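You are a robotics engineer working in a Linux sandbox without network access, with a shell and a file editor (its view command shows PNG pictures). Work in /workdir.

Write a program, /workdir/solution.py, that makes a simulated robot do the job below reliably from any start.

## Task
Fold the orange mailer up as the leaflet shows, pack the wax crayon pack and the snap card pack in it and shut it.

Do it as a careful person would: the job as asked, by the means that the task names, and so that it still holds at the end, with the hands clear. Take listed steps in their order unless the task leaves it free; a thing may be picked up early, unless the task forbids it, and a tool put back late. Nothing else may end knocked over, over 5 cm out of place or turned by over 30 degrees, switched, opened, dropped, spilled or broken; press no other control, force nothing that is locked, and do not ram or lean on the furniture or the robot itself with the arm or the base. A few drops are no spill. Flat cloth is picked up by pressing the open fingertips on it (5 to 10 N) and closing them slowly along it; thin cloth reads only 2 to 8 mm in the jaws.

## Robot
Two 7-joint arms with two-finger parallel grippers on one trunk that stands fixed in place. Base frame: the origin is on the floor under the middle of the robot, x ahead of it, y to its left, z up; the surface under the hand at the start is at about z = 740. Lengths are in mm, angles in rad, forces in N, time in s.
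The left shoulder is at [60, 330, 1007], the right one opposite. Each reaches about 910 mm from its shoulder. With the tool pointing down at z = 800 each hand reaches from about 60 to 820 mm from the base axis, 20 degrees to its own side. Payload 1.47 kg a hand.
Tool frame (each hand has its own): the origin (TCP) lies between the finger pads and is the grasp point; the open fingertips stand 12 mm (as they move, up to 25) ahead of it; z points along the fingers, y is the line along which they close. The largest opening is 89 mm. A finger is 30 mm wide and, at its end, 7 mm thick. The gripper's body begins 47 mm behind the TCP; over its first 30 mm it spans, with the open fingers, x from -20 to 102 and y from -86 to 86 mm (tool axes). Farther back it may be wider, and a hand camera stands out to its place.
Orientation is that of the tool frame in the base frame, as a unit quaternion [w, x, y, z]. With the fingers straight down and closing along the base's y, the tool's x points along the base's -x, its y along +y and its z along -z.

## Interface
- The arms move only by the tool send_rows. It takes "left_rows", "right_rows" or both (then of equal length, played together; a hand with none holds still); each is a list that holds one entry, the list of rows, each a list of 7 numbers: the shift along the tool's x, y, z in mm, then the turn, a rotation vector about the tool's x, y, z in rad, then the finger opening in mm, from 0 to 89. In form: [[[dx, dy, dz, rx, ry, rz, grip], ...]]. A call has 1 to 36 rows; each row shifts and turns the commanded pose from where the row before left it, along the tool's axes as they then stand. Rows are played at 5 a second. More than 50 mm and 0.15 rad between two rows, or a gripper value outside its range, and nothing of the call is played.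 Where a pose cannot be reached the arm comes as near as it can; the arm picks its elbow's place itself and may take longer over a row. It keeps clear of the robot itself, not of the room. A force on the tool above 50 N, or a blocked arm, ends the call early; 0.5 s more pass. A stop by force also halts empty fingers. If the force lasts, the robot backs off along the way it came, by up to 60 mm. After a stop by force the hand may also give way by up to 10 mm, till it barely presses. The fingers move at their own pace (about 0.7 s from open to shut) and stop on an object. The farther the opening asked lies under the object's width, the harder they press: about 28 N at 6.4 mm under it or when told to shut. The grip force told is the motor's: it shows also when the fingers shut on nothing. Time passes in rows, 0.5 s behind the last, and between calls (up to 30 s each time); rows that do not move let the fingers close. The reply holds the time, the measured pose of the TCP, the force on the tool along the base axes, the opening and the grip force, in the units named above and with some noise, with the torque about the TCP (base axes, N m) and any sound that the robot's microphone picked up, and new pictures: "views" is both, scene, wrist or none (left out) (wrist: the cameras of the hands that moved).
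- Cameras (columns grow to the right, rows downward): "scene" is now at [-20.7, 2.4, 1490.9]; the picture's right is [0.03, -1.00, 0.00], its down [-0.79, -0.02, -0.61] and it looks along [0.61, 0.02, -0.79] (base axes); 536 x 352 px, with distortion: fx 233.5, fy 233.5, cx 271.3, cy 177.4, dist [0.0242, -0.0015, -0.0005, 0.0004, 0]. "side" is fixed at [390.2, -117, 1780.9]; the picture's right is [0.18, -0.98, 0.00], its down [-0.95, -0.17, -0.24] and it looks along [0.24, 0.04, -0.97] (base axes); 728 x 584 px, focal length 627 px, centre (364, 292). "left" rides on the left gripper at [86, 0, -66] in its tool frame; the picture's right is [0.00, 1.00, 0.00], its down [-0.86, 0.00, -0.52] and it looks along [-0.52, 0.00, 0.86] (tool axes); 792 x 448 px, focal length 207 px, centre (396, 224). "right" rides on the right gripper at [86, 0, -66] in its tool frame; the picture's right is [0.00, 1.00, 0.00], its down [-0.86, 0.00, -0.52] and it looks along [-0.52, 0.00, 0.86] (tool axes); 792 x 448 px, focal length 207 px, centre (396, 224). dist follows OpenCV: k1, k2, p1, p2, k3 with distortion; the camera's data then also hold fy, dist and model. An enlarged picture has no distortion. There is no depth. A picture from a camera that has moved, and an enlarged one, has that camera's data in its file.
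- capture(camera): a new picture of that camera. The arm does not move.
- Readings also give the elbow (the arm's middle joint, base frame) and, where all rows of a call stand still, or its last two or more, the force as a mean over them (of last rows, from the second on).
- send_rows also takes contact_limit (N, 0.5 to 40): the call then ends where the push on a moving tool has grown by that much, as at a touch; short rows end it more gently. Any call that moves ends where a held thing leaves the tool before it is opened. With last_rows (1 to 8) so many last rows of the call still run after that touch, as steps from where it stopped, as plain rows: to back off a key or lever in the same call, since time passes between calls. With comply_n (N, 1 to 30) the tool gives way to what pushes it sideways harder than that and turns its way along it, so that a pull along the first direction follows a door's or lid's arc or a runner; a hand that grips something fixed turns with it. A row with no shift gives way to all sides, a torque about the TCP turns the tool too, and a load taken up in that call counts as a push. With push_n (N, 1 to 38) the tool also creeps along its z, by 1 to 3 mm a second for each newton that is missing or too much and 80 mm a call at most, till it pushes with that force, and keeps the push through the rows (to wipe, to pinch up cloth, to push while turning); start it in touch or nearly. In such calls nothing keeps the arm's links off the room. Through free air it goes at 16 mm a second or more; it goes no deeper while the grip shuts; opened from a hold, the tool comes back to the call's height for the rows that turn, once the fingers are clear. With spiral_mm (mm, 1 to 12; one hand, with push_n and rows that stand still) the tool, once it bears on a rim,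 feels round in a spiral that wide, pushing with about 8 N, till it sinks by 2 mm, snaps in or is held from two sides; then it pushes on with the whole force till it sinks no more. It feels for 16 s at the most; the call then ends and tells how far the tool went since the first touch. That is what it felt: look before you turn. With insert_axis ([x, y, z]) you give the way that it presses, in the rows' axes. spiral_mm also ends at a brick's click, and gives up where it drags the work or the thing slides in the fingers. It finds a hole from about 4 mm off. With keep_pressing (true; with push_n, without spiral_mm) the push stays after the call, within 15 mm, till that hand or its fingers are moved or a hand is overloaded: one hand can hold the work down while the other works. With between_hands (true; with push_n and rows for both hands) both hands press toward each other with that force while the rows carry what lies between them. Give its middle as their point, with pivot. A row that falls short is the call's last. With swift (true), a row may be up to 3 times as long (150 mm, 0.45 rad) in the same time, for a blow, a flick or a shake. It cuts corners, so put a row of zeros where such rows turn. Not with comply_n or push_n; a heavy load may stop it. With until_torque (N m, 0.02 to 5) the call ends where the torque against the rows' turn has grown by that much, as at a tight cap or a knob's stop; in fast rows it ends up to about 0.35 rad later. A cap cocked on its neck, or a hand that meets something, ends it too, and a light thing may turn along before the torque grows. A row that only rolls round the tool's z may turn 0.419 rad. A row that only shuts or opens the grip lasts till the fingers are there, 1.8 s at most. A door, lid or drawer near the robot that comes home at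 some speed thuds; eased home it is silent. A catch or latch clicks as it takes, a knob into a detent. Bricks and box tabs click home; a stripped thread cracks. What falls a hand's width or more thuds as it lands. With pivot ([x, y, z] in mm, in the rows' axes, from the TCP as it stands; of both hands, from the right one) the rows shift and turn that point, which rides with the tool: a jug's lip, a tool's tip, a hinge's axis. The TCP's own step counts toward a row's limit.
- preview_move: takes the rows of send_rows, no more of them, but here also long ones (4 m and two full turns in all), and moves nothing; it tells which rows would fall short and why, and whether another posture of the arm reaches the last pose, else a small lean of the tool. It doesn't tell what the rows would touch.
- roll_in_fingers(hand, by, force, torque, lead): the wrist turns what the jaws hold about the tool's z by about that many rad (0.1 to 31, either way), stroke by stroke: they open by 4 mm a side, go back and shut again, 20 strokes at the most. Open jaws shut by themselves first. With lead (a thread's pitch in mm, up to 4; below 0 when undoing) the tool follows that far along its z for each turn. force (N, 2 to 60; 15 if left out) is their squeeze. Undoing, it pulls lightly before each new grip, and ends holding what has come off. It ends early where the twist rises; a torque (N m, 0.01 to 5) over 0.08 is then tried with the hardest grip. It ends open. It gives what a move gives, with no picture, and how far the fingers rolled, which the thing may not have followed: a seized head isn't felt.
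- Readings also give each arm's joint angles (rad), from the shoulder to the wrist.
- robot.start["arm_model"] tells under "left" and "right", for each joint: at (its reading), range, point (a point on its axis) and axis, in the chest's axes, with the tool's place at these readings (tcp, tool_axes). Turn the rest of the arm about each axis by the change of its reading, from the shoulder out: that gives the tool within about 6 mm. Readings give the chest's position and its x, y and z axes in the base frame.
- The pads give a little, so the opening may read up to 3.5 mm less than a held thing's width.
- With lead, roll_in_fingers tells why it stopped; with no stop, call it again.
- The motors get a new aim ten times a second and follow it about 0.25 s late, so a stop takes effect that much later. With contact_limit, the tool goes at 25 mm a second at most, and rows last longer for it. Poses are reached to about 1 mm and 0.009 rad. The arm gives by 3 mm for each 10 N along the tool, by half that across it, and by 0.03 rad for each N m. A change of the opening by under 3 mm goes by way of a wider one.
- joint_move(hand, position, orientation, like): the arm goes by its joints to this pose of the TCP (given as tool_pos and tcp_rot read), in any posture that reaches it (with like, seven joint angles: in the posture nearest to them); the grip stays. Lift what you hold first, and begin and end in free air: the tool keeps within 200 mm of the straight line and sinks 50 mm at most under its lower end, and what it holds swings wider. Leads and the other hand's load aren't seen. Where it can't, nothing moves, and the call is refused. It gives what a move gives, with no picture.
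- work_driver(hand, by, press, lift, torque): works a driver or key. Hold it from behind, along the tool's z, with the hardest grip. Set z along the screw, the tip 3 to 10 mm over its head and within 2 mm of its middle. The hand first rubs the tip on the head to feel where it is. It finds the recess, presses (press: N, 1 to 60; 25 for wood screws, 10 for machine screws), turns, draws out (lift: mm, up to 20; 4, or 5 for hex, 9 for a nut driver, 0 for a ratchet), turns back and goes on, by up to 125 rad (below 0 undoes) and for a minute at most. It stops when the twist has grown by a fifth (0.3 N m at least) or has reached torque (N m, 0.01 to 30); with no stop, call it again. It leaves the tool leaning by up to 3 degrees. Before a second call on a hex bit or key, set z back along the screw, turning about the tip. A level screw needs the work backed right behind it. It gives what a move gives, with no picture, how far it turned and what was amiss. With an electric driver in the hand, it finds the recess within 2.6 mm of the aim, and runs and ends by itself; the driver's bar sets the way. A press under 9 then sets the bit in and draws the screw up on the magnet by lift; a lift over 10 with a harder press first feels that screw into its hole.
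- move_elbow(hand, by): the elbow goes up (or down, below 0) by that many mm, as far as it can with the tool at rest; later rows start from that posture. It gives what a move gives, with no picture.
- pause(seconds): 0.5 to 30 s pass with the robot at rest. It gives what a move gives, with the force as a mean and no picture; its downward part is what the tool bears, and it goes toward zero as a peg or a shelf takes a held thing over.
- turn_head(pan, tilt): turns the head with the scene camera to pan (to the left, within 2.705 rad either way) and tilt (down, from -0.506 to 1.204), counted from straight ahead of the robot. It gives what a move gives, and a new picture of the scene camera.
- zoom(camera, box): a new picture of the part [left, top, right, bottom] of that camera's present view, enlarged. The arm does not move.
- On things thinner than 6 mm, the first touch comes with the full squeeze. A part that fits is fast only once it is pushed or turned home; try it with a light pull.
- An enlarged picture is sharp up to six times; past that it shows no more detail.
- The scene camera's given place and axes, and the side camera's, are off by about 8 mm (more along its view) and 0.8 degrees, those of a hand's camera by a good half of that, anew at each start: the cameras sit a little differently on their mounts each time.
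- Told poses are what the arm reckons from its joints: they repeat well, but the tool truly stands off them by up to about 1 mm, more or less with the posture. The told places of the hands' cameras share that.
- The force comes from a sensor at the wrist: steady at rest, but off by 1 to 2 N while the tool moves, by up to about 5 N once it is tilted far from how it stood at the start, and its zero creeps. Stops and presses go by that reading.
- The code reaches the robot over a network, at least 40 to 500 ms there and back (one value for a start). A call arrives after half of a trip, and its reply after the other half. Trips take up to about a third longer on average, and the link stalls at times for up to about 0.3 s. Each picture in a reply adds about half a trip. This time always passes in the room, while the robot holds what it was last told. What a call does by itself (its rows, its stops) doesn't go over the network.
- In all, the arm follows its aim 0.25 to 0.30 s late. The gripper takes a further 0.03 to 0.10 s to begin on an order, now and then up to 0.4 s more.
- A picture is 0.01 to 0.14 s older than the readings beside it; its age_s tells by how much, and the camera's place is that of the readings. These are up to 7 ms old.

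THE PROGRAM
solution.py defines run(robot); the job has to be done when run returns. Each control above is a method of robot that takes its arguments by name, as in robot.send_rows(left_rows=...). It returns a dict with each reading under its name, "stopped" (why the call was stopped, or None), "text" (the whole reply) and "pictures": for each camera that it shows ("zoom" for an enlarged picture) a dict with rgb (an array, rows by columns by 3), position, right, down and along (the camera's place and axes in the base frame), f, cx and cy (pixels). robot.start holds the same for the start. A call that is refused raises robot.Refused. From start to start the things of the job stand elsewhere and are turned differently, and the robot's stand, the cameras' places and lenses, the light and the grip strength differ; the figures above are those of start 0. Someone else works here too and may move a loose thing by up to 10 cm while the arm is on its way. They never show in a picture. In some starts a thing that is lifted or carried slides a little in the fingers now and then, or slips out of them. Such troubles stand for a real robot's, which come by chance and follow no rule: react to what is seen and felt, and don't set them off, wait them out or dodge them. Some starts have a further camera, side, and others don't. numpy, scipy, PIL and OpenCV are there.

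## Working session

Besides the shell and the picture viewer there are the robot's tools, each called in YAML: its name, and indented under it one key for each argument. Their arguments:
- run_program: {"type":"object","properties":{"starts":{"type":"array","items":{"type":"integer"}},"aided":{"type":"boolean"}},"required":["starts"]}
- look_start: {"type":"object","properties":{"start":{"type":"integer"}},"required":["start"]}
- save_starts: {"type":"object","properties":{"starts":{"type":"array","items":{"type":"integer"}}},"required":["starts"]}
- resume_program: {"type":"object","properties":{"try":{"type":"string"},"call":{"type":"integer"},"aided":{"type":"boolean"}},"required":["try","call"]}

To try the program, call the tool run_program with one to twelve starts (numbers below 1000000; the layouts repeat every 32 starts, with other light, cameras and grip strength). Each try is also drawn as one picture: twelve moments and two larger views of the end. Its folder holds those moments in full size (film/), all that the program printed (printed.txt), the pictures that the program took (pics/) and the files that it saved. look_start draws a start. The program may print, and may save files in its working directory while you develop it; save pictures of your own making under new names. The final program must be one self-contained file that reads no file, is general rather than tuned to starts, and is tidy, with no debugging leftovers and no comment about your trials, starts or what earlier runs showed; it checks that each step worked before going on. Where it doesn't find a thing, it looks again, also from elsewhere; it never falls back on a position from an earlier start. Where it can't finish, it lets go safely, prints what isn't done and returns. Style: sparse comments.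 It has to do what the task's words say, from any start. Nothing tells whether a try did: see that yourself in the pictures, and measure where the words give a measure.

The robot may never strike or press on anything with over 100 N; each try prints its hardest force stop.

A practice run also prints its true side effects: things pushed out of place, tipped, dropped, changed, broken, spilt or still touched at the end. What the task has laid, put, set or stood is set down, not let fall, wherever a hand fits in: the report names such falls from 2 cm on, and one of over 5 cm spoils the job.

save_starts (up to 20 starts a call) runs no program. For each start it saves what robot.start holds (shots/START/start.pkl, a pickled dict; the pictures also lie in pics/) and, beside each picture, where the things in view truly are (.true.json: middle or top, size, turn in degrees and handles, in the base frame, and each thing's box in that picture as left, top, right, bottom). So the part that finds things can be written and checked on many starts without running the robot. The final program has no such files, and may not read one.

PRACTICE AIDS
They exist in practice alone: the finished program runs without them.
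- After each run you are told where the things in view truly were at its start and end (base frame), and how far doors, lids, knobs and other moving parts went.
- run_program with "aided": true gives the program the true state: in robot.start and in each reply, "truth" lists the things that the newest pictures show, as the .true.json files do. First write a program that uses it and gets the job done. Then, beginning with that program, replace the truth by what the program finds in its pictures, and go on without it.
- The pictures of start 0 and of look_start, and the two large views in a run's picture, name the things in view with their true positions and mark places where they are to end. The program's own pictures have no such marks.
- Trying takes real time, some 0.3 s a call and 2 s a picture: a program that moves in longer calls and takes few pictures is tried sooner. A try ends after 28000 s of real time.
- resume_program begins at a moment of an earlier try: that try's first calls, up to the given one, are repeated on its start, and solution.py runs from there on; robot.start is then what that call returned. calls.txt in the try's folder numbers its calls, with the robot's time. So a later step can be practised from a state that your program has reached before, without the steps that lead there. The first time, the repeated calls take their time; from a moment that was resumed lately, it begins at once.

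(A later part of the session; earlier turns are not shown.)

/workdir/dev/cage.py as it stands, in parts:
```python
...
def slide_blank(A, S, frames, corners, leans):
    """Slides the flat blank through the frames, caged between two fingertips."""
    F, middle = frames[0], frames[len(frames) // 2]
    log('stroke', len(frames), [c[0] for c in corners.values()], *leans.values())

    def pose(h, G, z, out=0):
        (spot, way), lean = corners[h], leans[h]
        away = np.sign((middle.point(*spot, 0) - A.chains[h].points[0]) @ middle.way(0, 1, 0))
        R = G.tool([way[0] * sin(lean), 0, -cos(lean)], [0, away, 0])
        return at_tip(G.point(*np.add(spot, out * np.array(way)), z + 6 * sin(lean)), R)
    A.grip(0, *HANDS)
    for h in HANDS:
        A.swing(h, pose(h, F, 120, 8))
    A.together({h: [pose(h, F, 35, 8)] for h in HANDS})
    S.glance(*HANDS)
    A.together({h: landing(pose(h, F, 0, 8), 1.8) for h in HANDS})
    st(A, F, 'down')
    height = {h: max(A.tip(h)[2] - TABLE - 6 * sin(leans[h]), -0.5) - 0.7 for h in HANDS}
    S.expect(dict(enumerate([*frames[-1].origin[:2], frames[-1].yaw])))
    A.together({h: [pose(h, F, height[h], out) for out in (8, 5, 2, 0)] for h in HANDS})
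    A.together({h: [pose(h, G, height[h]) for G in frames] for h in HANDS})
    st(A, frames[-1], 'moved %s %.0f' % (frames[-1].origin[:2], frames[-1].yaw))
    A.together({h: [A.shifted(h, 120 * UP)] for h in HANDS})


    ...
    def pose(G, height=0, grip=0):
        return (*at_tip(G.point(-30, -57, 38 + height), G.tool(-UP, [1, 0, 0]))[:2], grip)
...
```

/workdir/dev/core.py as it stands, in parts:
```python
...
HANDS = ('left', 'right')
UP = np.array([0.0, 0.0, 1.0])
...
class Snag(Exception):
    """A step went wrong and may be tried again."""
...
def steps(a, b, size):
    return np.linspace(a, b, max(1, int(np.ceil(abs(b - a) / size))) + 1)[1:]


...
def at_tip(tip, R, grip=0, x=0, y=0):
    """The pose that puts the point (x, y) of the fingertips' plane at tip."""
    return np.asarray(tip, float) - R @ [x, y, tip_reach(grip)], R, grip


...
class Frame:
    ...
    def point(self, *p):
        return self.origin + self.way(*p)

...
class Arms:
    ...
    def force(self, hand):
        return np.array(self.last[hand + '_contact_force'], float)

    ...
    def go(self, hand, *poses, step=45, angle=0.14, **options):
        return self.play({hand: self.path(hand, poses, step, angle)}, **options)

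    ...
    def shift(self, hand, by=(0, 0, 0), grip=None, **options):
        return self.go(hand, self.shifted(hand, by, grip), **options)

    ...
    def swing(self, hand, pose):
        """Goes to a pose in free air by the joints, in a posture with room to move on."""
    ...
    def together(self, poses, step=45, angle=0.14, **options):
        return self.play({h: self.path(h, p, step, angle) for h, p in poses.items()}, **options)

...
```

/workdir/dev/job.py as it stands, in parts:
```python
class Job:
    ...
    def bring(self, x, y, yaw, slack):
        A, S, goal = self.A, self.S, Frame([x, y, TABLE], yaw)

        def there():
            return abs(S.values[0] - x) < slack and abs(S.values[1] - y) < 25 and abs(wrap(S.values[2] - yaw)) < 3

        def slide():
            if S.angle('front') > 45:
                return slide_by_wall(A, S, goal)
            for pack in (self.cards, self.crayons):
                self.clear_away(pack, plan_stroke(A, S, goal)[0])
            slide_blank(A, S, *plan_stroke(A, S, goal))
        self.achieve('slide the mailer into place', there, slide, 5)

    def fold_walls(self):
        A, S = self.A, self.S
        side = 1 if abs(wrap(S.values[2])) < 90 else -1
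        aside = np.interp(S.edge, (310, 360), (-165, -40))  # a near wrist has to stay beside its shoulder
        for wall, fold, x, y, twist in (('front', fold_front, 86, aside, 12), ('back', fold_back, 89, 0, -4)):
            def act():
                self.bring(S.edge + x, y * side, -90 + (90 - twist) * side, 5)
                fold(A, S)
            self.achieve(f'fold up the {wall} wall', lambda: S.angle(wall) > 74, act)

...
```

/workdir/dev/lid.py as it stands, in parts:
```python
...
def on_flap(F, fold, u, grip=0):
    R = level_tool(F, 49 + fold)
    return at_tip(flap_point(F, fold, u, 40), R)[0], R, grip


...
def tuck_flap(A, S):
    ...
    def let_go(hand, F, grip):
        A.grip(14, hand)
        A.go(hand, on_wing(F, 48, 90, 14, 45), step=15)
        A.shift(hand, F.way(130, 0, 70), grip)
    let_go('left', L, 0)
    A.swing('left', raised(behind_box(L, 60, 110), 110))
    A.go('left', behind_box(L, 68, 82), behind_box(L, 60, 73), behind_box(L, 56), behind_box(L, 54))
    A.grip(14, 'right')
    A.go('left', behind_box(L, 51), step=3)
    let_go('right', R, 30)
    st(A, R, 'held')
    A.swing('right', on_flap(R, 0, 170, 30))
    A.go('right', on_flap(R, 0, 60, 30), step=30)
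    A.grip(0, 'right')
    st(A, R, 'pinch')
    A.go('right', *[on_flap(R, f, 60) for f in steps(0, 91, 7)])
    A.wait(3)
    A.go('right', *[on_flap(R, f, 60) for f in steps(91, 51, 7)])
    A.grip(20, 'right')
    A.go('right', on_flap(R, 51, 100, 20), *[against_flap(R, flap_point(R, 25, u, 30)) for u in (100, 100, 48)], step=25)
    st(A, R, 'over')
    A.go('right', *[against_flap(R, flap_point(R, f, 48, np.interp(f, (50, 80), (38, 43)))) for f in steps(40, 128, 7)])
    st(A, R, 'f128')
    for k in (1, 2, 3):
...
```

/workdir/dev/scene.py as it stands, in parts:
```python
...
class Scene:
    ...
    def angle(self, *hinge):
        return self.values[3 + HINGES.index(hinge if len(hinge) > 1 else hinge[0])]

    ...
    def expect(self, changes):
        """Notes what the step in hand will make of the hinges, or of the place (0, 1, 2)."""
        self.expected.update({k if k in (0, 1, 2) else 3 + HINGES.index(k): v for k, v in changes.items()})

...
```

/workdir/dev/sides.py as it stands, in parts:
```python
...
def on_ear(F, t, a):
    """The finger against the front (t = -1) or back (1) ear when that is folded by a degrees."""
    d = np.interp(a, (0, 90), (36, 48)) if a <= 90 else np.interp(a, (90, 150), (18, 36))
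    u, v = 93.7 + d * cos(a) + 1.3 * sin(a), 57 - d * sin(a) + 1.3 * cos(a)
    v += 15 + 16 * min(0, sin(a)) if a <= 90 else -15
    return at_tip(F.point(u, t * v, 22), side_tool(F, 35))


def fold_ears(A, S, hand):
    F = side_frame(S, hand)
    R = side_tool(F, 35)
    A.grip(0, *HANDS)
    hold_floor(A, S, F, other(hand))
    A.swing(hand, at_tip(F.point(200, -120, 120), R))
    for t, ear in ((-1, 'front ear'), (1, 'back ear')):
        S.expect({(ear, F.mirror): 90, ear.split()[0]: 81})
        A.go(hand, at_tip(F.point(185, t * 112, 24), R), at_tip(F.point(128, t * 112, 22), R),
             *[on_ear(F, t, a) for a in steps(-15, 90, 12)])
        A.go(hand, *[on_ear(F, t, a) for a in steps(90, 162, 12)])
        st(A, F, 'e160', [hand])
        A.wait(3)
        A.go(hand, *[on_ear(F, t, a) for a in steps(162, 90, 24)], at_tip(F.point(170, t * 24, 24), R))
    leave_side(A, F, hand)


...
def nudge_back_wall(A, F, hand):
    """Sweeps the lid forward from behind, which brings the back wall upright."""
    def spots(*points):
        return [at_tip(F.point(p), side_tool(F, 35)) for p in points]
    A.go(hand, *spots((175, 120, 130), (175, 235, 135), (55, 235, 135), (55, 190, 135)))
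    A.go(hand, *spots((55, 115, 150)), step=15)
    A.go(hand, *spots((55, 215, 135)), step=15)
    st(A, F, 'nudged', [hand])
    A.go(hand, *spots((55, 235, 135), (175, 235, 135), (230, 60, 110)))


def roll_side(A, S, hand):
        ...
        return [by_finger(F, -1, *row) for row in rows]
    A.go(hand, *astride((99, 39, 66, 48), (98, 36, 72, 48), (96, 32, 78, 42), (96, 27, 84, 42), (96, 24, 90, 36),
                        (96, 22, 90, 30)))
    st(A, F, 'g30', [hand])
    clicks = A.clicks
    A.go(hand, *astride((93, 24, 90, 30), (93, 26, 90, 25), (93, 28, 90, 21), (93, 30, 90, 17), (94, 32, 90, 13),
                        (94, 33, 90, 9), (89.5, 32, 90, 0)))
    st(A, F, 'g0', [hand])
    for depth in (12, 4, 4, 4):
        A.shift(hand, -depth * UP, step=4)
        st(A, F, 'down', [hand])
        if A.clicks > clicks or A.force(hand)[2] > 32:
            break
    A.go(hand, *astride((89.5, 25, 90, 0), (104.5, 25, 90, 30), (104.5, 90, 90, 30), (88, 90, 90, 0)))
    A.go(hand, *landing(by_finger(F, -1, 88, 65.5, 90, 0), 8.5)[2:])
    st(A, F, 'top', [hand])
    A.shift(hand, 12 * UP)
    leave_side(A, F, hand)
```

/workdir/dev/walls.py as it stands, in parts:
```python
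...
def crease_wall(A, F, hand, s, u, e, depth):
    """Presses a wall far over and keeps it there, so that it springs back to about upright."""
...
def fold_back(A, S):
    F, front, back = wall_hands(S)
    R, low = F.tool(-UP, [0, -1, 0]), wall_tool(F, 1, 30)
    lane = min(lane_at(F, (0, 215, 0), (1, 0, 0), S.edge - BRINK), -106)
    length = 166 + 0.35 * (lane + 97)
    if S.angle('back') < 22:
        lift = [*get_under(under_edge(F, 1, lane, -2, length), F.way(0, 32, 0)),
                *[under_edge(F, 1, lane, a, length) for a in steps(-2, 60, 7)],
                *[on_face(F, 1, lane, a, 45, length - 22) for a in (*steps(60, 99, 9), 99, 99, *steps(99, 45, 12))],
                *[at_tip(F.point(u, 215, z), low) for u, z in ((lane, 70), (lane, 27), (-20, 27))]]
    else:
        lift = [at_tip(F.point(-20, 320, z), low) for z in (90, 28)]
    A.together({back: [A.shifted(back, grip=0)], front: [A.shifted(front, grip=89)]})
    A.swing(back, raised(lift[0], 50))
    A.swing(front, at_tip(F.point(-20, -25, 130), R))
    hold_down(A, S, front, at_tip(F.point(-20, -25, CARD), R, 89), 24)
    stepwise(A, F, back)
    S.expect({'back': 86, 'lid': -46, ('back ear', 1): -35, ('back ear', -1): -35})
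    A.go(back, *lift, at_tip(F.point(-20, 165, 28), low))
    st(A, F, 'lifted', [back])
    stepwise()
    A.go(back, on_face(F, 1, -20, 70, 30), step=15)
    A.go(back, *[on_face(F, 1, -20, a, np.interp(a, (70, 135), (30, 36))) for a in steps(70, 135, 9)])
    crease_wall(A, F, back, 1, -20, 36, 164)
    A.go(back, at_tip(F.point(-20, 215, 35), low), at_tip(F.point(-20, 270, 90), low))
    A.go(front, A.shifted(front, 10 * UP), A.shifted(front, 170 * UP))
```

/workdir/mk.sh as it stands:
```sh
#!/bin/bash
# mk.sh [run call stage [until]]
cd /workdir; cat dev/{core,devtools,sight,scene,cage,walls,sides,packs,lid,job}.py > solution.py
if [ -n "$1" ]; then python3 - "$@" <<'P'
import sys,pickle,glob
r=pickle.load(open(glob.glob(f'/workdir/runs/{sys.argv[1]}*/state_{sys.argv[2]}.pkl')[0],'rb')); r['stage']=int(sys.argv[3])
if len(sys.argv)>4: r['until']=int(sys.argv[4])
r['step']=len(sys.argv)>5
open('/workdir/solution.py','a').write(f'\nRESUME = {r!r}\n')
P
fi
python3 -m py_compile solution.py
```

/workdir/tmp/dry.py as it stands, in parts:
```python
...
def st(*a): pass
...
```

```bash
cd /workdir && python3 - <<'P'
def sub(f,a,b,n=1):
    s=open(f).read(); assert s.count(a)>=1,(f,a); open(f,'w').write(s.replace(a,b) if n==0 else s.replace(a,b,n))
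sub('dev/cage.py',"-0.5) - 0.7 for h in HANDS}","-0.5) + 0.1 for h in HANDS}")
sub('dev/cage.py',"    A.together({h: [pose(h, G, height[h]) for G in frames] for h in HANDS})\n","    if A.together({h: [pose(h, G, height[h]) for G in frames] for h in HANDS}, contact_limit=14):\n        raise Snag('a fingertip caught on the table')\n")
sub('dev/job.py',"there, slide, 5)","there, slide, 7)")
sub('dev/job.py',"(('front', fold_front, 86, aside, 12), ('back', fold_back, 89, 0, -4))","(('front', fold_front, 79, aside, 12), ('back', fold_back, 89, 0, -4))")
sub('dev/job.py',"self.bring(S.edge + x, y * side","self.bring(max(S.edge + x, 394), y * side")
sub('dev/walls.py',"{'back': 86, 'lid': -46, ('back ear', 1): -35, ('back ear', -1): -35}","{'back': 88, 'lid': -50, ('back ear', 1): -40, ('back ear', -1): -40}")
sub('dev/walls.py',"crease_wall(A, F, back, 1, -20, 36, 164)","crease_wall(A, F, back, 1, -20, 36, 162.5)")
sub('dev/sides.py','''        S.expect({(ear, F.mirror): 90, ear.split()[0]: 81})
        A.go(hand, at_tip(F.point(185, t * 112, 24), R), at_tip(F.point(128, t * 112, 22), R),
             *[on_ear(F, t, a) for a in steps(-15, 90, 12)])
''','''        if S.angle(ear, F.mirror) > 55:
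            continue
        S.expect({(ear, F.mirror): 90, ear.split()[0]: 83})
        A.go(hand, *[at_tip(F.point(u, t * v, 22), R) for u, v in ((185, 120), (150, 120), (115, 120), (115, 100), (118, 86))],
             *[on_ear(F, t, a) for a in steps(-12, 90, 12)])
''')
sub('dev/sides.py','''    A.go(hand, *spots((175, 120, 130), (175, 235, 135), (55, 235, 135), (55, 190, 135)))
    A.go(hand, *spots((55, 115, 150)), step=15)
    A.go(hand, *spots((55, 215, 135)), step=15)
    st(A, F, 'nudged', [hand])
    A.go(hand, *spots((55, 235, 135), (175, 235, 135), (230, 60, 110)))
''','''    A.go(hand, *spots((175, 120, 130), (175, 260, 100), (55, 260, 100), (55, 215, 100)))
    A.go(hand, *spots((55, 175, 105), (55, 112, 145), (55, 112, 145), (55, 175, 105), (55, 215, 100)), step=12)
    st(A, F, 'nudged', [hand])
    A.go(hand, *spots((55, 260, 100), (175, 260, 100), (230, 60, 110)))
''')
sub('dev/sides.py','''    for depth in (12, 4, 4, 4):
        A.shift(hand, -depth * UP, step=4)
        st(A, F, 'down', [hand])
        if A.clicks > clicks or A.force(hand)[2] > 32:
            break
''','''    for depth in (12, 4, 4, 3, 3, 3, 3, 3):
        A.shift(hand, [*0.15 * A.force(hand)[:2], -depth], step=4)
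        st(A, F, 'down', [hand])
        if A.clicks > clicks or A.force(hand)[2] > 38:
            break
''')
sub('dev/lid.py','''    A.swing('right', on_flap(R, 0, 170, 30))
    A.go('right', on_flap(R, 0, 60, 30), step=30)
''','''    bent = np.clip(S.angle('flap'), -40, 40)
    A.swing('right', on_flap(R, bent, 170, 36))
    A.go('right', on_flap(R, bent, 60, 36), step=30)
''')
sub('dev/lid.py',"let_go('right', R, 30)","let_go('right', R, 36)")
sub('dev/lid.py',"steps(0, 91, 7)","steps(bent, 91, 7)")
P
./mk.sh; python3 tmp/dry.py 0 3 12 24 | cut -c1-200
```

```text
   park wax crayon pack [614. 295. 163.   0.] [590. 410. 740.] 0
   stroke 31 [(-149.5, -74.5), (149.5, 74.5)] 0 0
0 edge 360 t=615 calls 276 
   park snap card pack [ 508. -317. -172.    0.] [ 590. -410.  740.] 0
   stroke 45 [(85, 245.5), (-149.5, -74.5)] 0 0
   stroke 3 [(-149.5, 74.5), (149.5, -74.5)] 0 0
3 edge 310 t=644 calls 286 watch:91 r dip0 off186; fold_back:98 l q4
   park snap card pack [ 594. -278.  143.    0.] [ 590. -410.  740.] 0
   park wax crayon pack [ 595.  227. -168.    0.] [650. 410. 740.] 0
   stroke 36 [(-149.5, -74.5), (149.5, 74.5)] 0 0
12 edge 310 t=642 calls 289 watch:91 l dip0 off155; fold_back:98 r q4
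   park snap card pack [ 845. -157.   58.    0.] [ 645. -410.  740.] 45
   park snap card pack [ 629.6 -410.     0.     0. ] [ 645. -410.  740.] 0
   stroke 22 [(149.5, -74.5), (-149.5, 74.5)] 0 25
   stroke 16 [(149.5, -74.5), (-85, 245.5)] 0 25
24 edge 510 t=658 calls 298 watch:91 l dip0 off274; watch:91 r dip0 off274; park:107 r sing; tuck_wings:58 l sing; tuck_wings:58 r sing
```

run_program:
  starts: [3,12,14,20,21]
  aided: true

```text
start 3: the program ran to its end; ended at 511 s after 318 calls; force stops 0; side effects: none; picture: runs/043_start3/film.png
truly, at the start (base frame, mm): orange mailer middle [602.0, 76.0, 741.0], turned 70.0 degrees; wax crayon pack middle [543.0, 352.0, 749.0], turned -143.0 degrees; orange mailer inside top [598.0, 77.0, 743.0], turned 70.0 degrees; snap card pack middle [508.0, -317.0, 749.0], turned -172.0 degrees; orange mailer left inner wall middle [537.0, -107.0, 741.0], turned to 0.0 degrees (shut 90.0, open 0.0); orange mailer left wall top middle [548.0, -75.0, 741.0], turned to 0.0 degrees (shut 90.0, open 0.0); orange mailer lid middle [438.0, 135.0, 741.0], turned to -0.0 degrees (shut 90.0, open 0.0); orange mailer left outer wall middle [560.0, -42.0, 741.0], turned to -0.0 degrees (shut 90.0, open 0.0); orange mailer right lid wing middle [473.0, 234.0, 741.0], turned to 0.0 degrees (shut 90.0, open 0.0); orange mailer tuck flap middle [360.0, 162.0, 741.0], turned to -0.0 degrees (shut 90.0, open 0.0); orange mailer left back ear middle [482.0, -3.0, 741.0], turned to 0.0 degrees (shut 90.0, open 0.0); orange mailer back wall middle [519.0, 106.0, 741.0], turned to -0.0 degrees (shut 90.0, open 0.0); orange mailer right back ear middle [559.0, 213.0, 741.0], turned to 0.0 degrees (shut 90.0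, open 0.0); orange mailer left front ear middle [645.0, -62.0, 741.0], turned to -0.0 degrees (shut 90.0, open 0.0); orange mailer left lid wing middle [402.0, 36.0, 741.0], turned to 0.0 degrees (shut 90.0, open 0.0); orange mailer right outer wall middle [644.0, 194.0, 741.0], turned to -0.0 degrees (shut 90.0, open 0.0)
truly, at the end (base frame, mm): orange mailer middle [480.0, 1.0, 741.0], turned -90.0 degrees; wax crayon pack middle [543.0, 352.0, 749.0], turned -143.0 degrees; orange mailer inside top [484.0, 1.0, 743.0], turned -90.0 degrees; snap card pack middle [485.0, 0.0, 752.0], turned 180.0 degrees; orange mailer left lid wing middle [581.0, 106.0, 839.0], turned to 1.1 degrees (shut 90.0, open 0.0); orange mailer right lid wing middle [581.0, -105.0, 839.0], turned to 1.1 degrees (shut 90.0, open 0.0); orange mailer left wall top middle [480.0, 91.0, 804.0], turned to 93.6 degrees (shut 90.0, open 0.0); orange mailer right wall top middle [480.0, -90.0, 805.0], turned to 90.4 degrees (shut 90.0, open 0.0); orange mailer left outer wall middle [480.0, 94.0, 773.0], turned to 89.6 degrees (shut 90.0, open 0.0); orange mailer right outer wall middle [480.0, -93.0, 773.0], turned to 89.6 degrees (shut 90.0, open 0.0); orange mailer left back ear middle [512.0, 91.0, 772.0], turned to 89.5 degrees (shut 90.0, open 0.0); orange mailer right back ear middle [512.0, -89.0, 772.0], turned to 89.5 degrees (shut 90.0, open 0.0); orange mailer left inner wall middle [480.0, 87.0, 773.0], turned to 85.7 degrees (shut 90.0, open 0.0); orange mailer right inner wall middle [480.0, -86.0, 773.0], turned to 88.9 degrees (shut 90.0, open 0.0); orange mailer left front ear middle [449.0, 91.0, 772.0], turned to 89.5 degrees (shut 90.0, open 0.0); orange mailer right front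 ear middle [448.0, -89.0, 772.0], turned to 89.5 degrees (shut 90.0, open 0.0)
truly, parts that move: orange mailer left inner wall turns from 90 (shut) to 0 (open) degrees: 0 at the start, 0 to 98.8 on the way, 85.7 at the end; orange mailer left wall top turns from 90 (shut) to 0 (open) degrees: 0 at the start, 0 to 99.2 on the way, 93.6 at the end; orange mailer lid turns from 90 (shut) to 0 (open) degrees: -0 at the start, -94.5 to 0.7 on the way, -51 at the end; orange mailer left outer wall turns from 90 (shut) to 0 (open) degrees: -0 at the start, -0.4 to 90.4 on the way, 89.6 at the end; orange mailer right lid wing turns from 90 (shut) to 0 (open) degrees: 0 at the start, -0.2 to 2.7 on the way, 1.1 at the end; orange mailer tuck flap turns from 90 (shut) to 0 (open) degrees: -0 at the start, -0 to 0.1 on the way, 0.1 at the end; orange mailer left back ear turns from 90 (shut) to 0 (open) degrees: 0 at the start, -74.3 to 155.5 on the way, 89.5 at the end; orange mailer back wall turns from 90 (shut) to 0 (open) degrees: -0 at the start, -0.1 to 159.8 on the way, 88.9 at the end
pack the wax crayon pack: the wax crayon pack has gone
pack the wax crayon pack: the wax crayon pack has gone
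pack the wax crayon pack: the wax crayon pack has gone
Stopped: failed to pack the wax crayon pack. Not done: pack both packs, shut the lid.

start 12: the program ran to its end; ended at 779 s after 379 calls; force stops 1, the hardest at 50 N; side effects: none; picture: runs/043_start12/film.png
truly, at the start (base frame, mm): orange mailer middle [455.0, 10.0, 741.0], turned -96.0 degrees; wax crayon pack middle [595.0, 227.0, 749.0], turned -168.0 degrees; orange mailer inside top [459.0, 9.0, 743.0], turned -96.0 degrees; snap card pack middle [594.0, -278.0, 749.0], turned 143.0 degrees; orange mailer right inner wall middle [436.0, -184.0, 741.0], turned to 0.0 degrees (shut 90.0, open 0.0); orange mailer right wall top middle [439.0, -149.0, 741.0], turned to 0.0 degrees (shut 90.0, open 0.0); orange mailer right outer wall middle [443.0, -115.0, 741.0], turned to -0.0 degrees (shut 90.0, open 0.0); orange mailer right back ear middle [530.0, -113.0, 741.0], turned to 0.0 degrees (shut 90.0, open 0.0); orange mailer right lid wing middle [619.0, -112.0, 741.0], turned to 0.0 degrees (shut 90.0, open 0.0); orange mailer right front ear middle [358.0, -96.0, 741.0], turned to -0.0 degrees (shut 90.0, open 0.0); orange mailer back wall middle [543.0, 1.0, 741.0], turned to -0.0 degrees (shut 90.0, open 0.0); orange mailer lid middle [629.0, -8.0, 741.0], turned to -0.0 degrees (shut 90.0, open 0.0); orange mailer front wall middle [368.0, 18.0, 741.0], turned to 0.0 degrees (shut 90.0, open 0.0); bell ornament middle [530.0, 961.0, 769.0], turned -90.0 degrees; orange mailer tuck flap middle [711.0, -16.0, 741.0], turned to -0.0 degrees (shut 90.0, open 0.0); orange mailer left back ear middle [553.0, 115.0, 741.0], turned to 0.0 degrees (shut 90.0, open 0.0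)
truly, at the end (base frame, mm): orange mailer middle [482.0, 1.0, 741.0], turned -89.0 degrees; wax crayon pack middle [480.0, 1.0, 771.0], turned 91.0 degrees; orange mailer inside top [486.0, 1.0, 743.0], turned -89.0 degrees; snap card pack middle [483.0, 2.0, 752.0], turned -179.0 degrees; orange mailer left wall top middle [480.0, 91.0, 804.0], turned to 91.2 degrees (shut 90.0, open 0.0); orange mailer right wall top middle [484.0, -89.0, 805.0], turned to 80.5 degrees (shut 90.0, open 0.0); orange mailer left outer wall middle [480.0, 95.0, 773.0], turned to 89.6 degrees (shut 90.0, open 0.0); orange mailer right outer wall middle [484.0, -92.0, 773.0], turned to 89.6 degrees (shut 90.0, open 0.0); orange mailer left back ear middle [511.0, 92.0, 771.0], turned to 89.5 degrees (shut 90.0, open 0.0); orange mailer left lid wing middle [481.0, 84.0, 779.0], turned to 89.0 degrees (shut 90.0, open 0.0); orange mailer right back ear middle [515.0, -88.0, 771.0], turned to 89.5 degrees (shut 90.0, open 0.0); orange mailer right lid wing middle [485.0, -81.0, 779.0], turned to 89.0 degrees (shut 90.0, open 0.0); orange mailer right inner wall middle [484.0, -85.0, 775.0], turned to 98.8 degrees (shut 90.0, open 0.0); orange mailer left inner wall middle [480.0, 88.0, 773.0], turned to 88.2 degrees (shut 90.0, open 0.0); orange mailer right front ear middle [452.0, -90.0, 772.0], turned to 89.5 degrees (shut 90.0, open 0.0); orange mailer left front ear middle [448.0, 91.0, 772.0], turned to 89.5 degrees (shut 90.0, open 0.0)
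truly, parts that move: orange mailer right inner wall turns from 90 (shut) to 0 (open) degrees: 0 at the start, 0 to 109.8 on the way, 98.8 at the end; orange mailer right wall top turns from 90 (shut) to 0 (open) degrees: 0 at the start, 0 to 99.1 on the way, 80.5 at the end; orange mailer right outer wall turns from 90 (shut) to 0 (open) degrees: -0 at the start, -0.3 to 90.4 on the way, 89.6 at the end; orange mailer right back ear turns from 90 (shut) to 0 (open) degrees: 0 at the start, -73.1 to 154.3 on the way, 89.5 at the end; orange mailer right lid wing turns from 90 (shut) to 0 (open) degrees: 0 at the start, 0 to 92.8 on the way, 89 at the end; orange mailer right front ear turns from 90 (shut) to 0 (open) degrees: -0 at the start, -27.5 to 158.6 on the way, 89.5 at the end; orange mailer back wall turns from 90 (shut) to 0 (open) degrees: -0 at the start, -0 to 159.4 on the way, 91.2 at the end; orange mailer lid turns from 90 (shut) to 0 (open) degrees: -0 at the start, -94 to 91.1 on the way, 91.1 at the end
slide the mailer into place: a fingertip caught on the table
roll in the side walls: stopped in row 1 (right hand): the force on the tool passed its limit at 50 N (the readings are from after the stop); the commanded pose is now the measured one
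The mailer is folded, packed and shut.

start 14: the program ran to its end; ended at 621 s after 363 calls; force stops 1, the hardest at 50 N; side effects: none; picture: runs/043_start14/film.png
truly, at the start (base frame, mm): orange mailer middle [572.0, 85.0, 741.0], turned -89.0 degrees; wax crayon pack middle [723.0, 440.0, 749.0], turned -125.0 degrees; orange mailer inside top [576.0, 85.0, 743.0], turned -89.0 degrees; snap card pack middle [698.0, -98.0, 749.0], turned 90.0 degrees; orange mailer right front ear middle [487.0, -31.0, 741.0], turned to -0.0 degrees (shut 90.0, open 0.0); orange mailer right inner wall middle [575.0, -109.0, 741.0], turned to 0.0 degrees (shut 90.0, open 0.0); orange mailer right wall top middle [574.0, -74.0, 741.0], turned to 0.0 degrees (shut 90.0, open 0.0); orange mailer right outer wall middle [574.0, -40.0, 741.0], turned to -0.0 degrees (shut 90.0, open 0.0); orange mailer front wall middle [484.0, 84.0, 741.0], turned to 0.0 degrees (shut 90.0, open 0.0); orange mailer right back ear middle [660.0, -28.0, 741.0], turned to 0.0 degrees (shut 90.0, open 0.0); orange mailer back wall middle [660.0, 87.0, 741.0], turned to -0.0 degrees (shut 90.0, open 0.0); orange mailer right lid wing middle [748.0, -17.0, 741.0], turned to 0.0 degrees (shut 90.0, open 0.0); orange mailer left front ear middle [483.0, 199.0, 741.0], turned to -0.0 degrees (shut 90.0, open 0.0); orange mailer left outer wall middle [570.0, 210.0, 741.0], turned to -0.0 degrees (shut 90.0, open 0.0); orange mailer lid middle [746.0, 88.0, 741.0], turned to -0.0 degrees (shut 90.0, open 0.0); orange mailer left back ear middle [657.0, 202.0, 741.0], turned to 0.0 degrees (shut 90.0, open 0.0)
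truly, at the end (base frame, mm): orange mailer middle [482.0, 0.0, 741.0], turned -89.0 degrees; wax crayon pack middle [480.0, -2.0, 771.0], turned 92.0 degrees; orange mailer inside top [486.0, 0.0, 743.0], turned -89.0 degrees; snap card pack middle [479.0, 0.0, 752.0], turned 2.0 degrees; orange mailer right wall top middle [484.0, -90.0, 805.0], turned to 86.8 degrees (shut 90.0, open 0.0); orange mailer left wall top middle [480.0, 90.0, 805.0], turned to 86.8 degrees (shut 90.0, open 0.0); orange mailer right outer wall middle [484.0, -94.0, 773.0], turned to 89.6 degrees (shut 90.0, open 0.0); orange mailer left outer wall middle [480.0, 93.0, 773.0], turned to 89.6 degrees (shut 90.0, open 0.0); orange mailer left back ear middle [512.0, 91.0, 772.0], turned to 89.5 degrees (shut 90.0, open 0.0); orange mailer right back ear middle [516.0, -89.0, 772.0], turned to 89.5 degrees (shut 90.0, open 0.0); orange mailer right lid wing middle [486.0, -82.0, 779.0], turned to 89.0 degrees (shut 90.0, open 0.0); orange mailer left lid wing middle [482.0, 82.0, 779.0], turned to 89.0 degrees (shut 90.0, open 0.0); orange mailer right inner wall middle [484.0, -86.0, 774.0], turned to 92.6 degrees (shut 90.0, open 0.0); orange mailer left inner wall middle [480.0, 86.0, 774.0], turned to 92.5 degrees (shut 90.0, open 0.0); orange mailer right front ear middle [453.0, -91.0, 772.0], turned to 89.5 degrees (shut 90.0, open 0.0); orange mailer left front ear middle [448.0, 89.0, 772.0], turned to 89.5 degrees (shut 90.0, open 0.0)
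truly, parts that move: orange mailer right front ear turns from 90 (shut) to 0 (open) degrees: -0 at the start, -44 to 160.3 on the way, 89.5 at the end; orange mailer right inner wall turns from 90 (shut) to 0 (open) degrees: 0 at the start, 0 to 110.1 on the way, 92.6 at the end; orange mailer right wall top turns from 90 (shut) to 0 (open) degrees: 0 at the start, 0 to 99 on the way, 86.8 at the end; orange mailer right outer wall turns from 90 (shut) to 0 (open) degrees: -0 at the start, -0 to 90.4 on the way, 89.6 at the end; orange mailer front wall turns from 90 (shut) to 0 (open) degrees: 0 at the start, 0 to 150.9 on the way, 89.7 at the end; orange mailer right back ear turns from 90 (shut) to 0 (open) degrees: 0 at the start, -72.5 to 152.4 on the way, 89.5 at the end; orange mailer back wall turns from 90 (shut) to 0 (open) degrees: -0 at the start, -0 to 159.2 on the way, 90 at the end; orange mailer right lid wing turns from 90 (shut) to 0 (open) degrees: 0 at the start, -0.6 to 92.1 on the way, 89 at the end
fold up the front wall: stopped in row 3 (left hand): the force on the tool passed its limit at 50 N (the readings are from after the stop); the commanded pose is now the measured one
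The mailer is folded, packed and shut.

start 20: the program ran to its end; ended at 711 s after 358 calls; force stops 0; side effects: none; picture: runs/043_start20/film.png
truly, at the start (base frame, mm): orange mailer middle [576.0, 120.0, 741.0], turned 32.0 degrees; wax crayon pack middle [664.0, 316.0, 749.0], turned 6.0 degrees; orange mailer inside top [574.0, 123.0, 743.0], turned 32.0 degrees; snap card pack middle [576.0, -232.0, 749.0], turned 30.0 degrees; orange mailer tuck flap middle [440.0, 339.0, 741.0], turned to -0.0 degrees (shut 90.0, open 0.0)
truly, at the end (base frame, mm): orange mailer middle [484.0, -2.0, 741.0], turned -90.0 degrees; wax crayon pack middle [483.0, -1.0, 771.0], turned -89.0 degrees; orange mailer inside top [488.0, -2.0, 743.0], turned -90.0 degrees; snap card pack middle [487.0, -3.0, 752.0], turned 0.0 degrees; orange mailer right wall top middle [485.0, -93.0, 805.0], turned to 88.2 degrees (shut 90.0, open 0.0); orange mailer left wall top middle [484.0, 88.0, 805.0], turned to 89.8 degrees (shut 90.0, open 0.0); orange mailer right outer wall middle [485.0, -96.0, 773.0], turned to 89.6 degrees (shut 90.0, open 0.0); orange mailer left outer wall middle [484.0, 91.0, 773.0], turned to 89.6 degrees (shut 90.0, open 0.0); orange mailer right back ear middle [516.0, -92.0, 771.0], turned to 89.5 degrees (shut 90.0, open 0.0); orange mailer right lid wing middle [486.0, -85.0, 779.0], turned to 89.0 degrees (shut 90.0, open 0.0); orange mailer right inner wall middle [485.0, -89.0, 774.0], turned to 91.1 degrees (shut 90.0, open 0.0); orange mailer left back ear middle [514.0, 88.0, 771.0], turned to 89.5 degrees (shut 90.0, open 0.0); orange mailer left lid wing middle [484.0, 80.0, 779.0], turned to 89.0 degrees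 (shut 90.0, open 0.0); orange mailer left inner wall middle [484.0, 84.0, 774.0], turned to 89.6 degrees (shut 90.0, open 0.0); orange mailer right front ear middle [453.0, -93.0, 772.0], turned to 89.5 degrees (shut 90.0, open 0.0); orange mailer left front ear middle [452.0, 87.0, 772.0], turned to 89.5 degrees (shut 90.0, open 0.0)
truly, parts that move: orange mailer tuck flap turns from 90 (shut) to 0 (open) degrees: -0 at the start, -0.2 to 124.9 on the way, 88.4 at the end; orange mailer left lid wing turns from 90 (shut) to 0 (open) degrees: 0 at the start, -0.6 to 92.4 on the way, 89 at the end; orange mailer lid turns from 90 (shut) to 0 (open) degrees: -0 at the start, -93.1 to 91.2 on the way, 91.2 at the end; orange mailer left back ear turns from 90 (shut) to 0 (open) degrees: 0 at the start, -70.5 to 154.7 on the way, 89.5 at the end; orange mailer back wall turns from 90 (shut) to 0 (open) degrees: -0 at the start, -0.1 to 158.6 on the way, 91.2 at the end; orange mailer right lid wing turns from 90 (shut) to 0 (open) degrees: 0 at the start, 0 to 93.5 on the way, 89 at the end; orange mailer left outer wall turns from 90 (shut) to 0 (open) degrees: -0 at the start, -1.1 to 90.4 on the way, 89.6 at the end; orange mailer left wall top turns from 90 (shut) to 0 (open) degrees: 0 at the start, 0 to 99.3 on the way, 89.8 at the end
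The mailer is folded, packed and shut.

start 21: the program ran to its end; ended at 624 s after 370 calls; force stops 0; side effects: none; picture: runs/043_start21/film.png
truly, at the start (base frame, mm): orange mailer middle [663.0, 182.0, 741.0], turned 109.0 degrees; wax crayon pack middle [510.0, 526.0, 749.0], turned -161.0 degrees; orange mailer inside top [659.0, 180.0, 743.0], turned 109.0 degrees; snap card pack middle [584.0, -147.0, 749.0], turned -88.0 degrees; orange mailer right back ear middle [544.0, 262.0, 741.0], turned to 0.0 degrees (shut 90.0, open 0.0); orange mailer right lid wing middle [463.0, 224.0, 741.0], turned to 0.0 degrees (shut 90.0, open 0.0); orange mailer right inner wall middle [600.0, 365.0, 741.0], turned to 0.0 degrees (shut 90.0, open 0.0); orange mailer right wall top middle [611.0, 333.0, 741.0], turned to 0.0 degrees (shut 90.0, open 0.0); orange mailer right outer wall middle [622.0, 300.0, 741.0], turned to -0.0 degrees (shut 90.0, open 0.0); orange mailer back wall middle [580.0, 153.0, 741.0], turned to -0.0 degrees (shut 90.0, open 0.0); orange mailer lid middle [498.0, 125.0, 741.0], turned to -0.0 degrees (shut 90.0, open 0.0); orange mailer right front ear middle [708.0, 319.0, 741.0], turned to -0.0 degrees (shut 90.0, open 0.0); orange mailer tuck flap middle [420.0, 98.0, 741.0], turned to -0.0 degrees (shut 90.0, open 0.0); orange mailer front wall middle [746.0, 210.0, 741.0], turned to 0.0 degrees (shut 90.0, open 0.0); orange mailer left lid wing middle [532.0, 25.0, 741.0], turned to 0.0 degrees (shut 90.0, open 0.0); orange mailer left back ear middle [619.0, 45.0, 741.0], turned to 0.0 degrees (shut 90.0, open 0.0)
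truly, at the end (base frame, mm): orange mailer middle [483.0, -1.0, 741.0], turned -89.0 degrees; wax crayon pack middle [482.0, 2.0, 771.0], turned 90.0 degrees; orange mailer inside top [487.0, -1.0, 743.0], turned -89.0 degrees; snap card pack middle [484.0, 0.0, 752.0], turned -179.0 degrees; orange mailer right wall top middle [485.0, -91.0, 805.0], turned to 87.9 degrees (shut 90.0, open 0.0); orange mailer left wall top middle [481.0, 90.0, 805.0], turned to 88.8 degrees (shut 90.0, open 0.0); orange mailer right outer wall middle [485.0, -94.0, 773.0], turned to 89.6 degrees (shut 90.0, open 0.0); orange mailer left outer wall middle [481.0, 93.0, 773.0], turned to 89.6 degrees (shut 90.0, open 0.0); orange mailer left back ear middle [513.0, 90.0, 771.0], turned to 89.5 degrees (shut 90.0, open 0.0); orange mailer right back ear middle [516.0, -90.0, 771.0], turned to 89.5 degrees (shut 90.0, open 0.0); orange mailer right lid wing middle [487.0, -83.0, 779.0], turned to 89.0 degrees (shut 90.0, open 0.0); orange mailer left lid wing middle [483.0, 82.0, 779.0], turned to 89.0 degrees (shut 90.0, open 0.0); orange mailer right inner wall middle [485.0, -87.0, 774.0], turned to 91.4 degrees (shut 90.0, open 0.0); orange mailer left inner wall middle [482.0, 86.0, 774.0], turned to 90.5 degrees (shut 90.0, open 0.0); orange mailer right front ear middle [453.0, -91.0, 772.0], turned to 89.5 degrees (shut 90.0, open 0.0); orange mailer left front ear middle [450.0, 89.0, 772.0], turned to 89.5 degrees (shut 90.0, open 0.0)
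truly, parts that move: orange mailer right back ear turns from 90 (shut) to 0 (open) degrees: 0 at the start, -73.4 to 152.9 on the way, 89.5 at the end; orange mailer right lid wing turns from 90 (shut) to 0 (open) degrees: 0 at the start, -0.4 to 92.7 on the way, 89 at the end; orange mailer right inner wall turns from 90 (shut) to 0 (open) degrees: 0 at the start, 0 to 110 on the way, 91.4 at the end; orange mailer right wall top turns from 90 (shut) to 0 (open) degrees: 0 at the start, 0 to 98.8 on the way, 87.9 at the end; orange mailer right outer wall turns from 90 (shut) to 0 (open) degrees: -0 at the start, -2.3 to 90.4 on the way, 89.6 at the end; orange mailer back wall turns from 90 (shut) to 0 (open) degrees: -0 at the start, -0.4 to 159.6 on the way, 90.5 at the end; orange mailer lid turns from 90 (shut) to 0 (open) degrees: -0 at the start, -93.4 to 92 on the way, 92 at the end; orange mailer right front ear turns from 90 (shut) to 0 (open) degrees: -0 at the start, -25.2 to 158.7 on the way, 89.5 at the end
slide the mailer into place: a fingertip caught on the table
slide the mailer into place: a fingertip caught on the table
The mailer is folded, packed and shut.
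```

```bash
cd /workdir && wc -l dev/*.py && cat mk.sh show.sh && ls runs | tail -20
```

```text
  106 dev/cage.py
  264 dev/core.py
   71 dev/devtools.py
  127 dev/job.py
  105 dev/lid.py
  129 dev/packs.py
  166 dev/scene.py
  113 dev/sides.py
  200 dev/sight.py
   33 dev/util.py
  105 dev/walls.py
 1419 total
#!/bin/bash
# mk.sh [run call stage [until]]
cd /workdir; cat dev/{core,devtools,sight,scene,cage,walls,sides,packs,lid,job}.py > solution.py
if [ -n "$1" ]; then python3 - "$@" <<'P'
import sys,pickle,glob
r=pickle.load(open(glob.glob(f'/workdir/runs/{sys.argv[1]}*/state_{sys.argv[2]}.pkl')[0],'rb')); r['stage']=int(sys.argv[3])
if len(sys.argv)>4: r['until']=int(sys.argv[4])
r['step']=len(sys.argv)>5
open('/workdir/solution.py','a').write(f'\nRESUME = {r!r}\n')
P
fi
python3 -m py_compile solution.py
#!/bin/bash
cd /workdir; date; n=$(ls runs | tail -1 | cut -c1-3); n=${1:-$n}
for d in runs/${n}_*; do echo "== $d"; grep -v "^STOP stopped in row.*changed by as much\|^jm" $d/log.txt | if [ -n "$2" ]; then sed -E "s/ (BW|FW|LBE|LFE|LI|LO|LT|RBE|RFE|RI|RO|RT)=[0-9]+//g"; else cat; fi | cut -c1-230; done
039_start4
040_start0
040_start14
040_start20
040_start21
040_start24
040_start3
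040_start4
041_start14
042_start12
042_start14
042_start20
042_start21
042_start24
042_start3
043_start12
043_start14
043_start20
043_start21
043_start3
```

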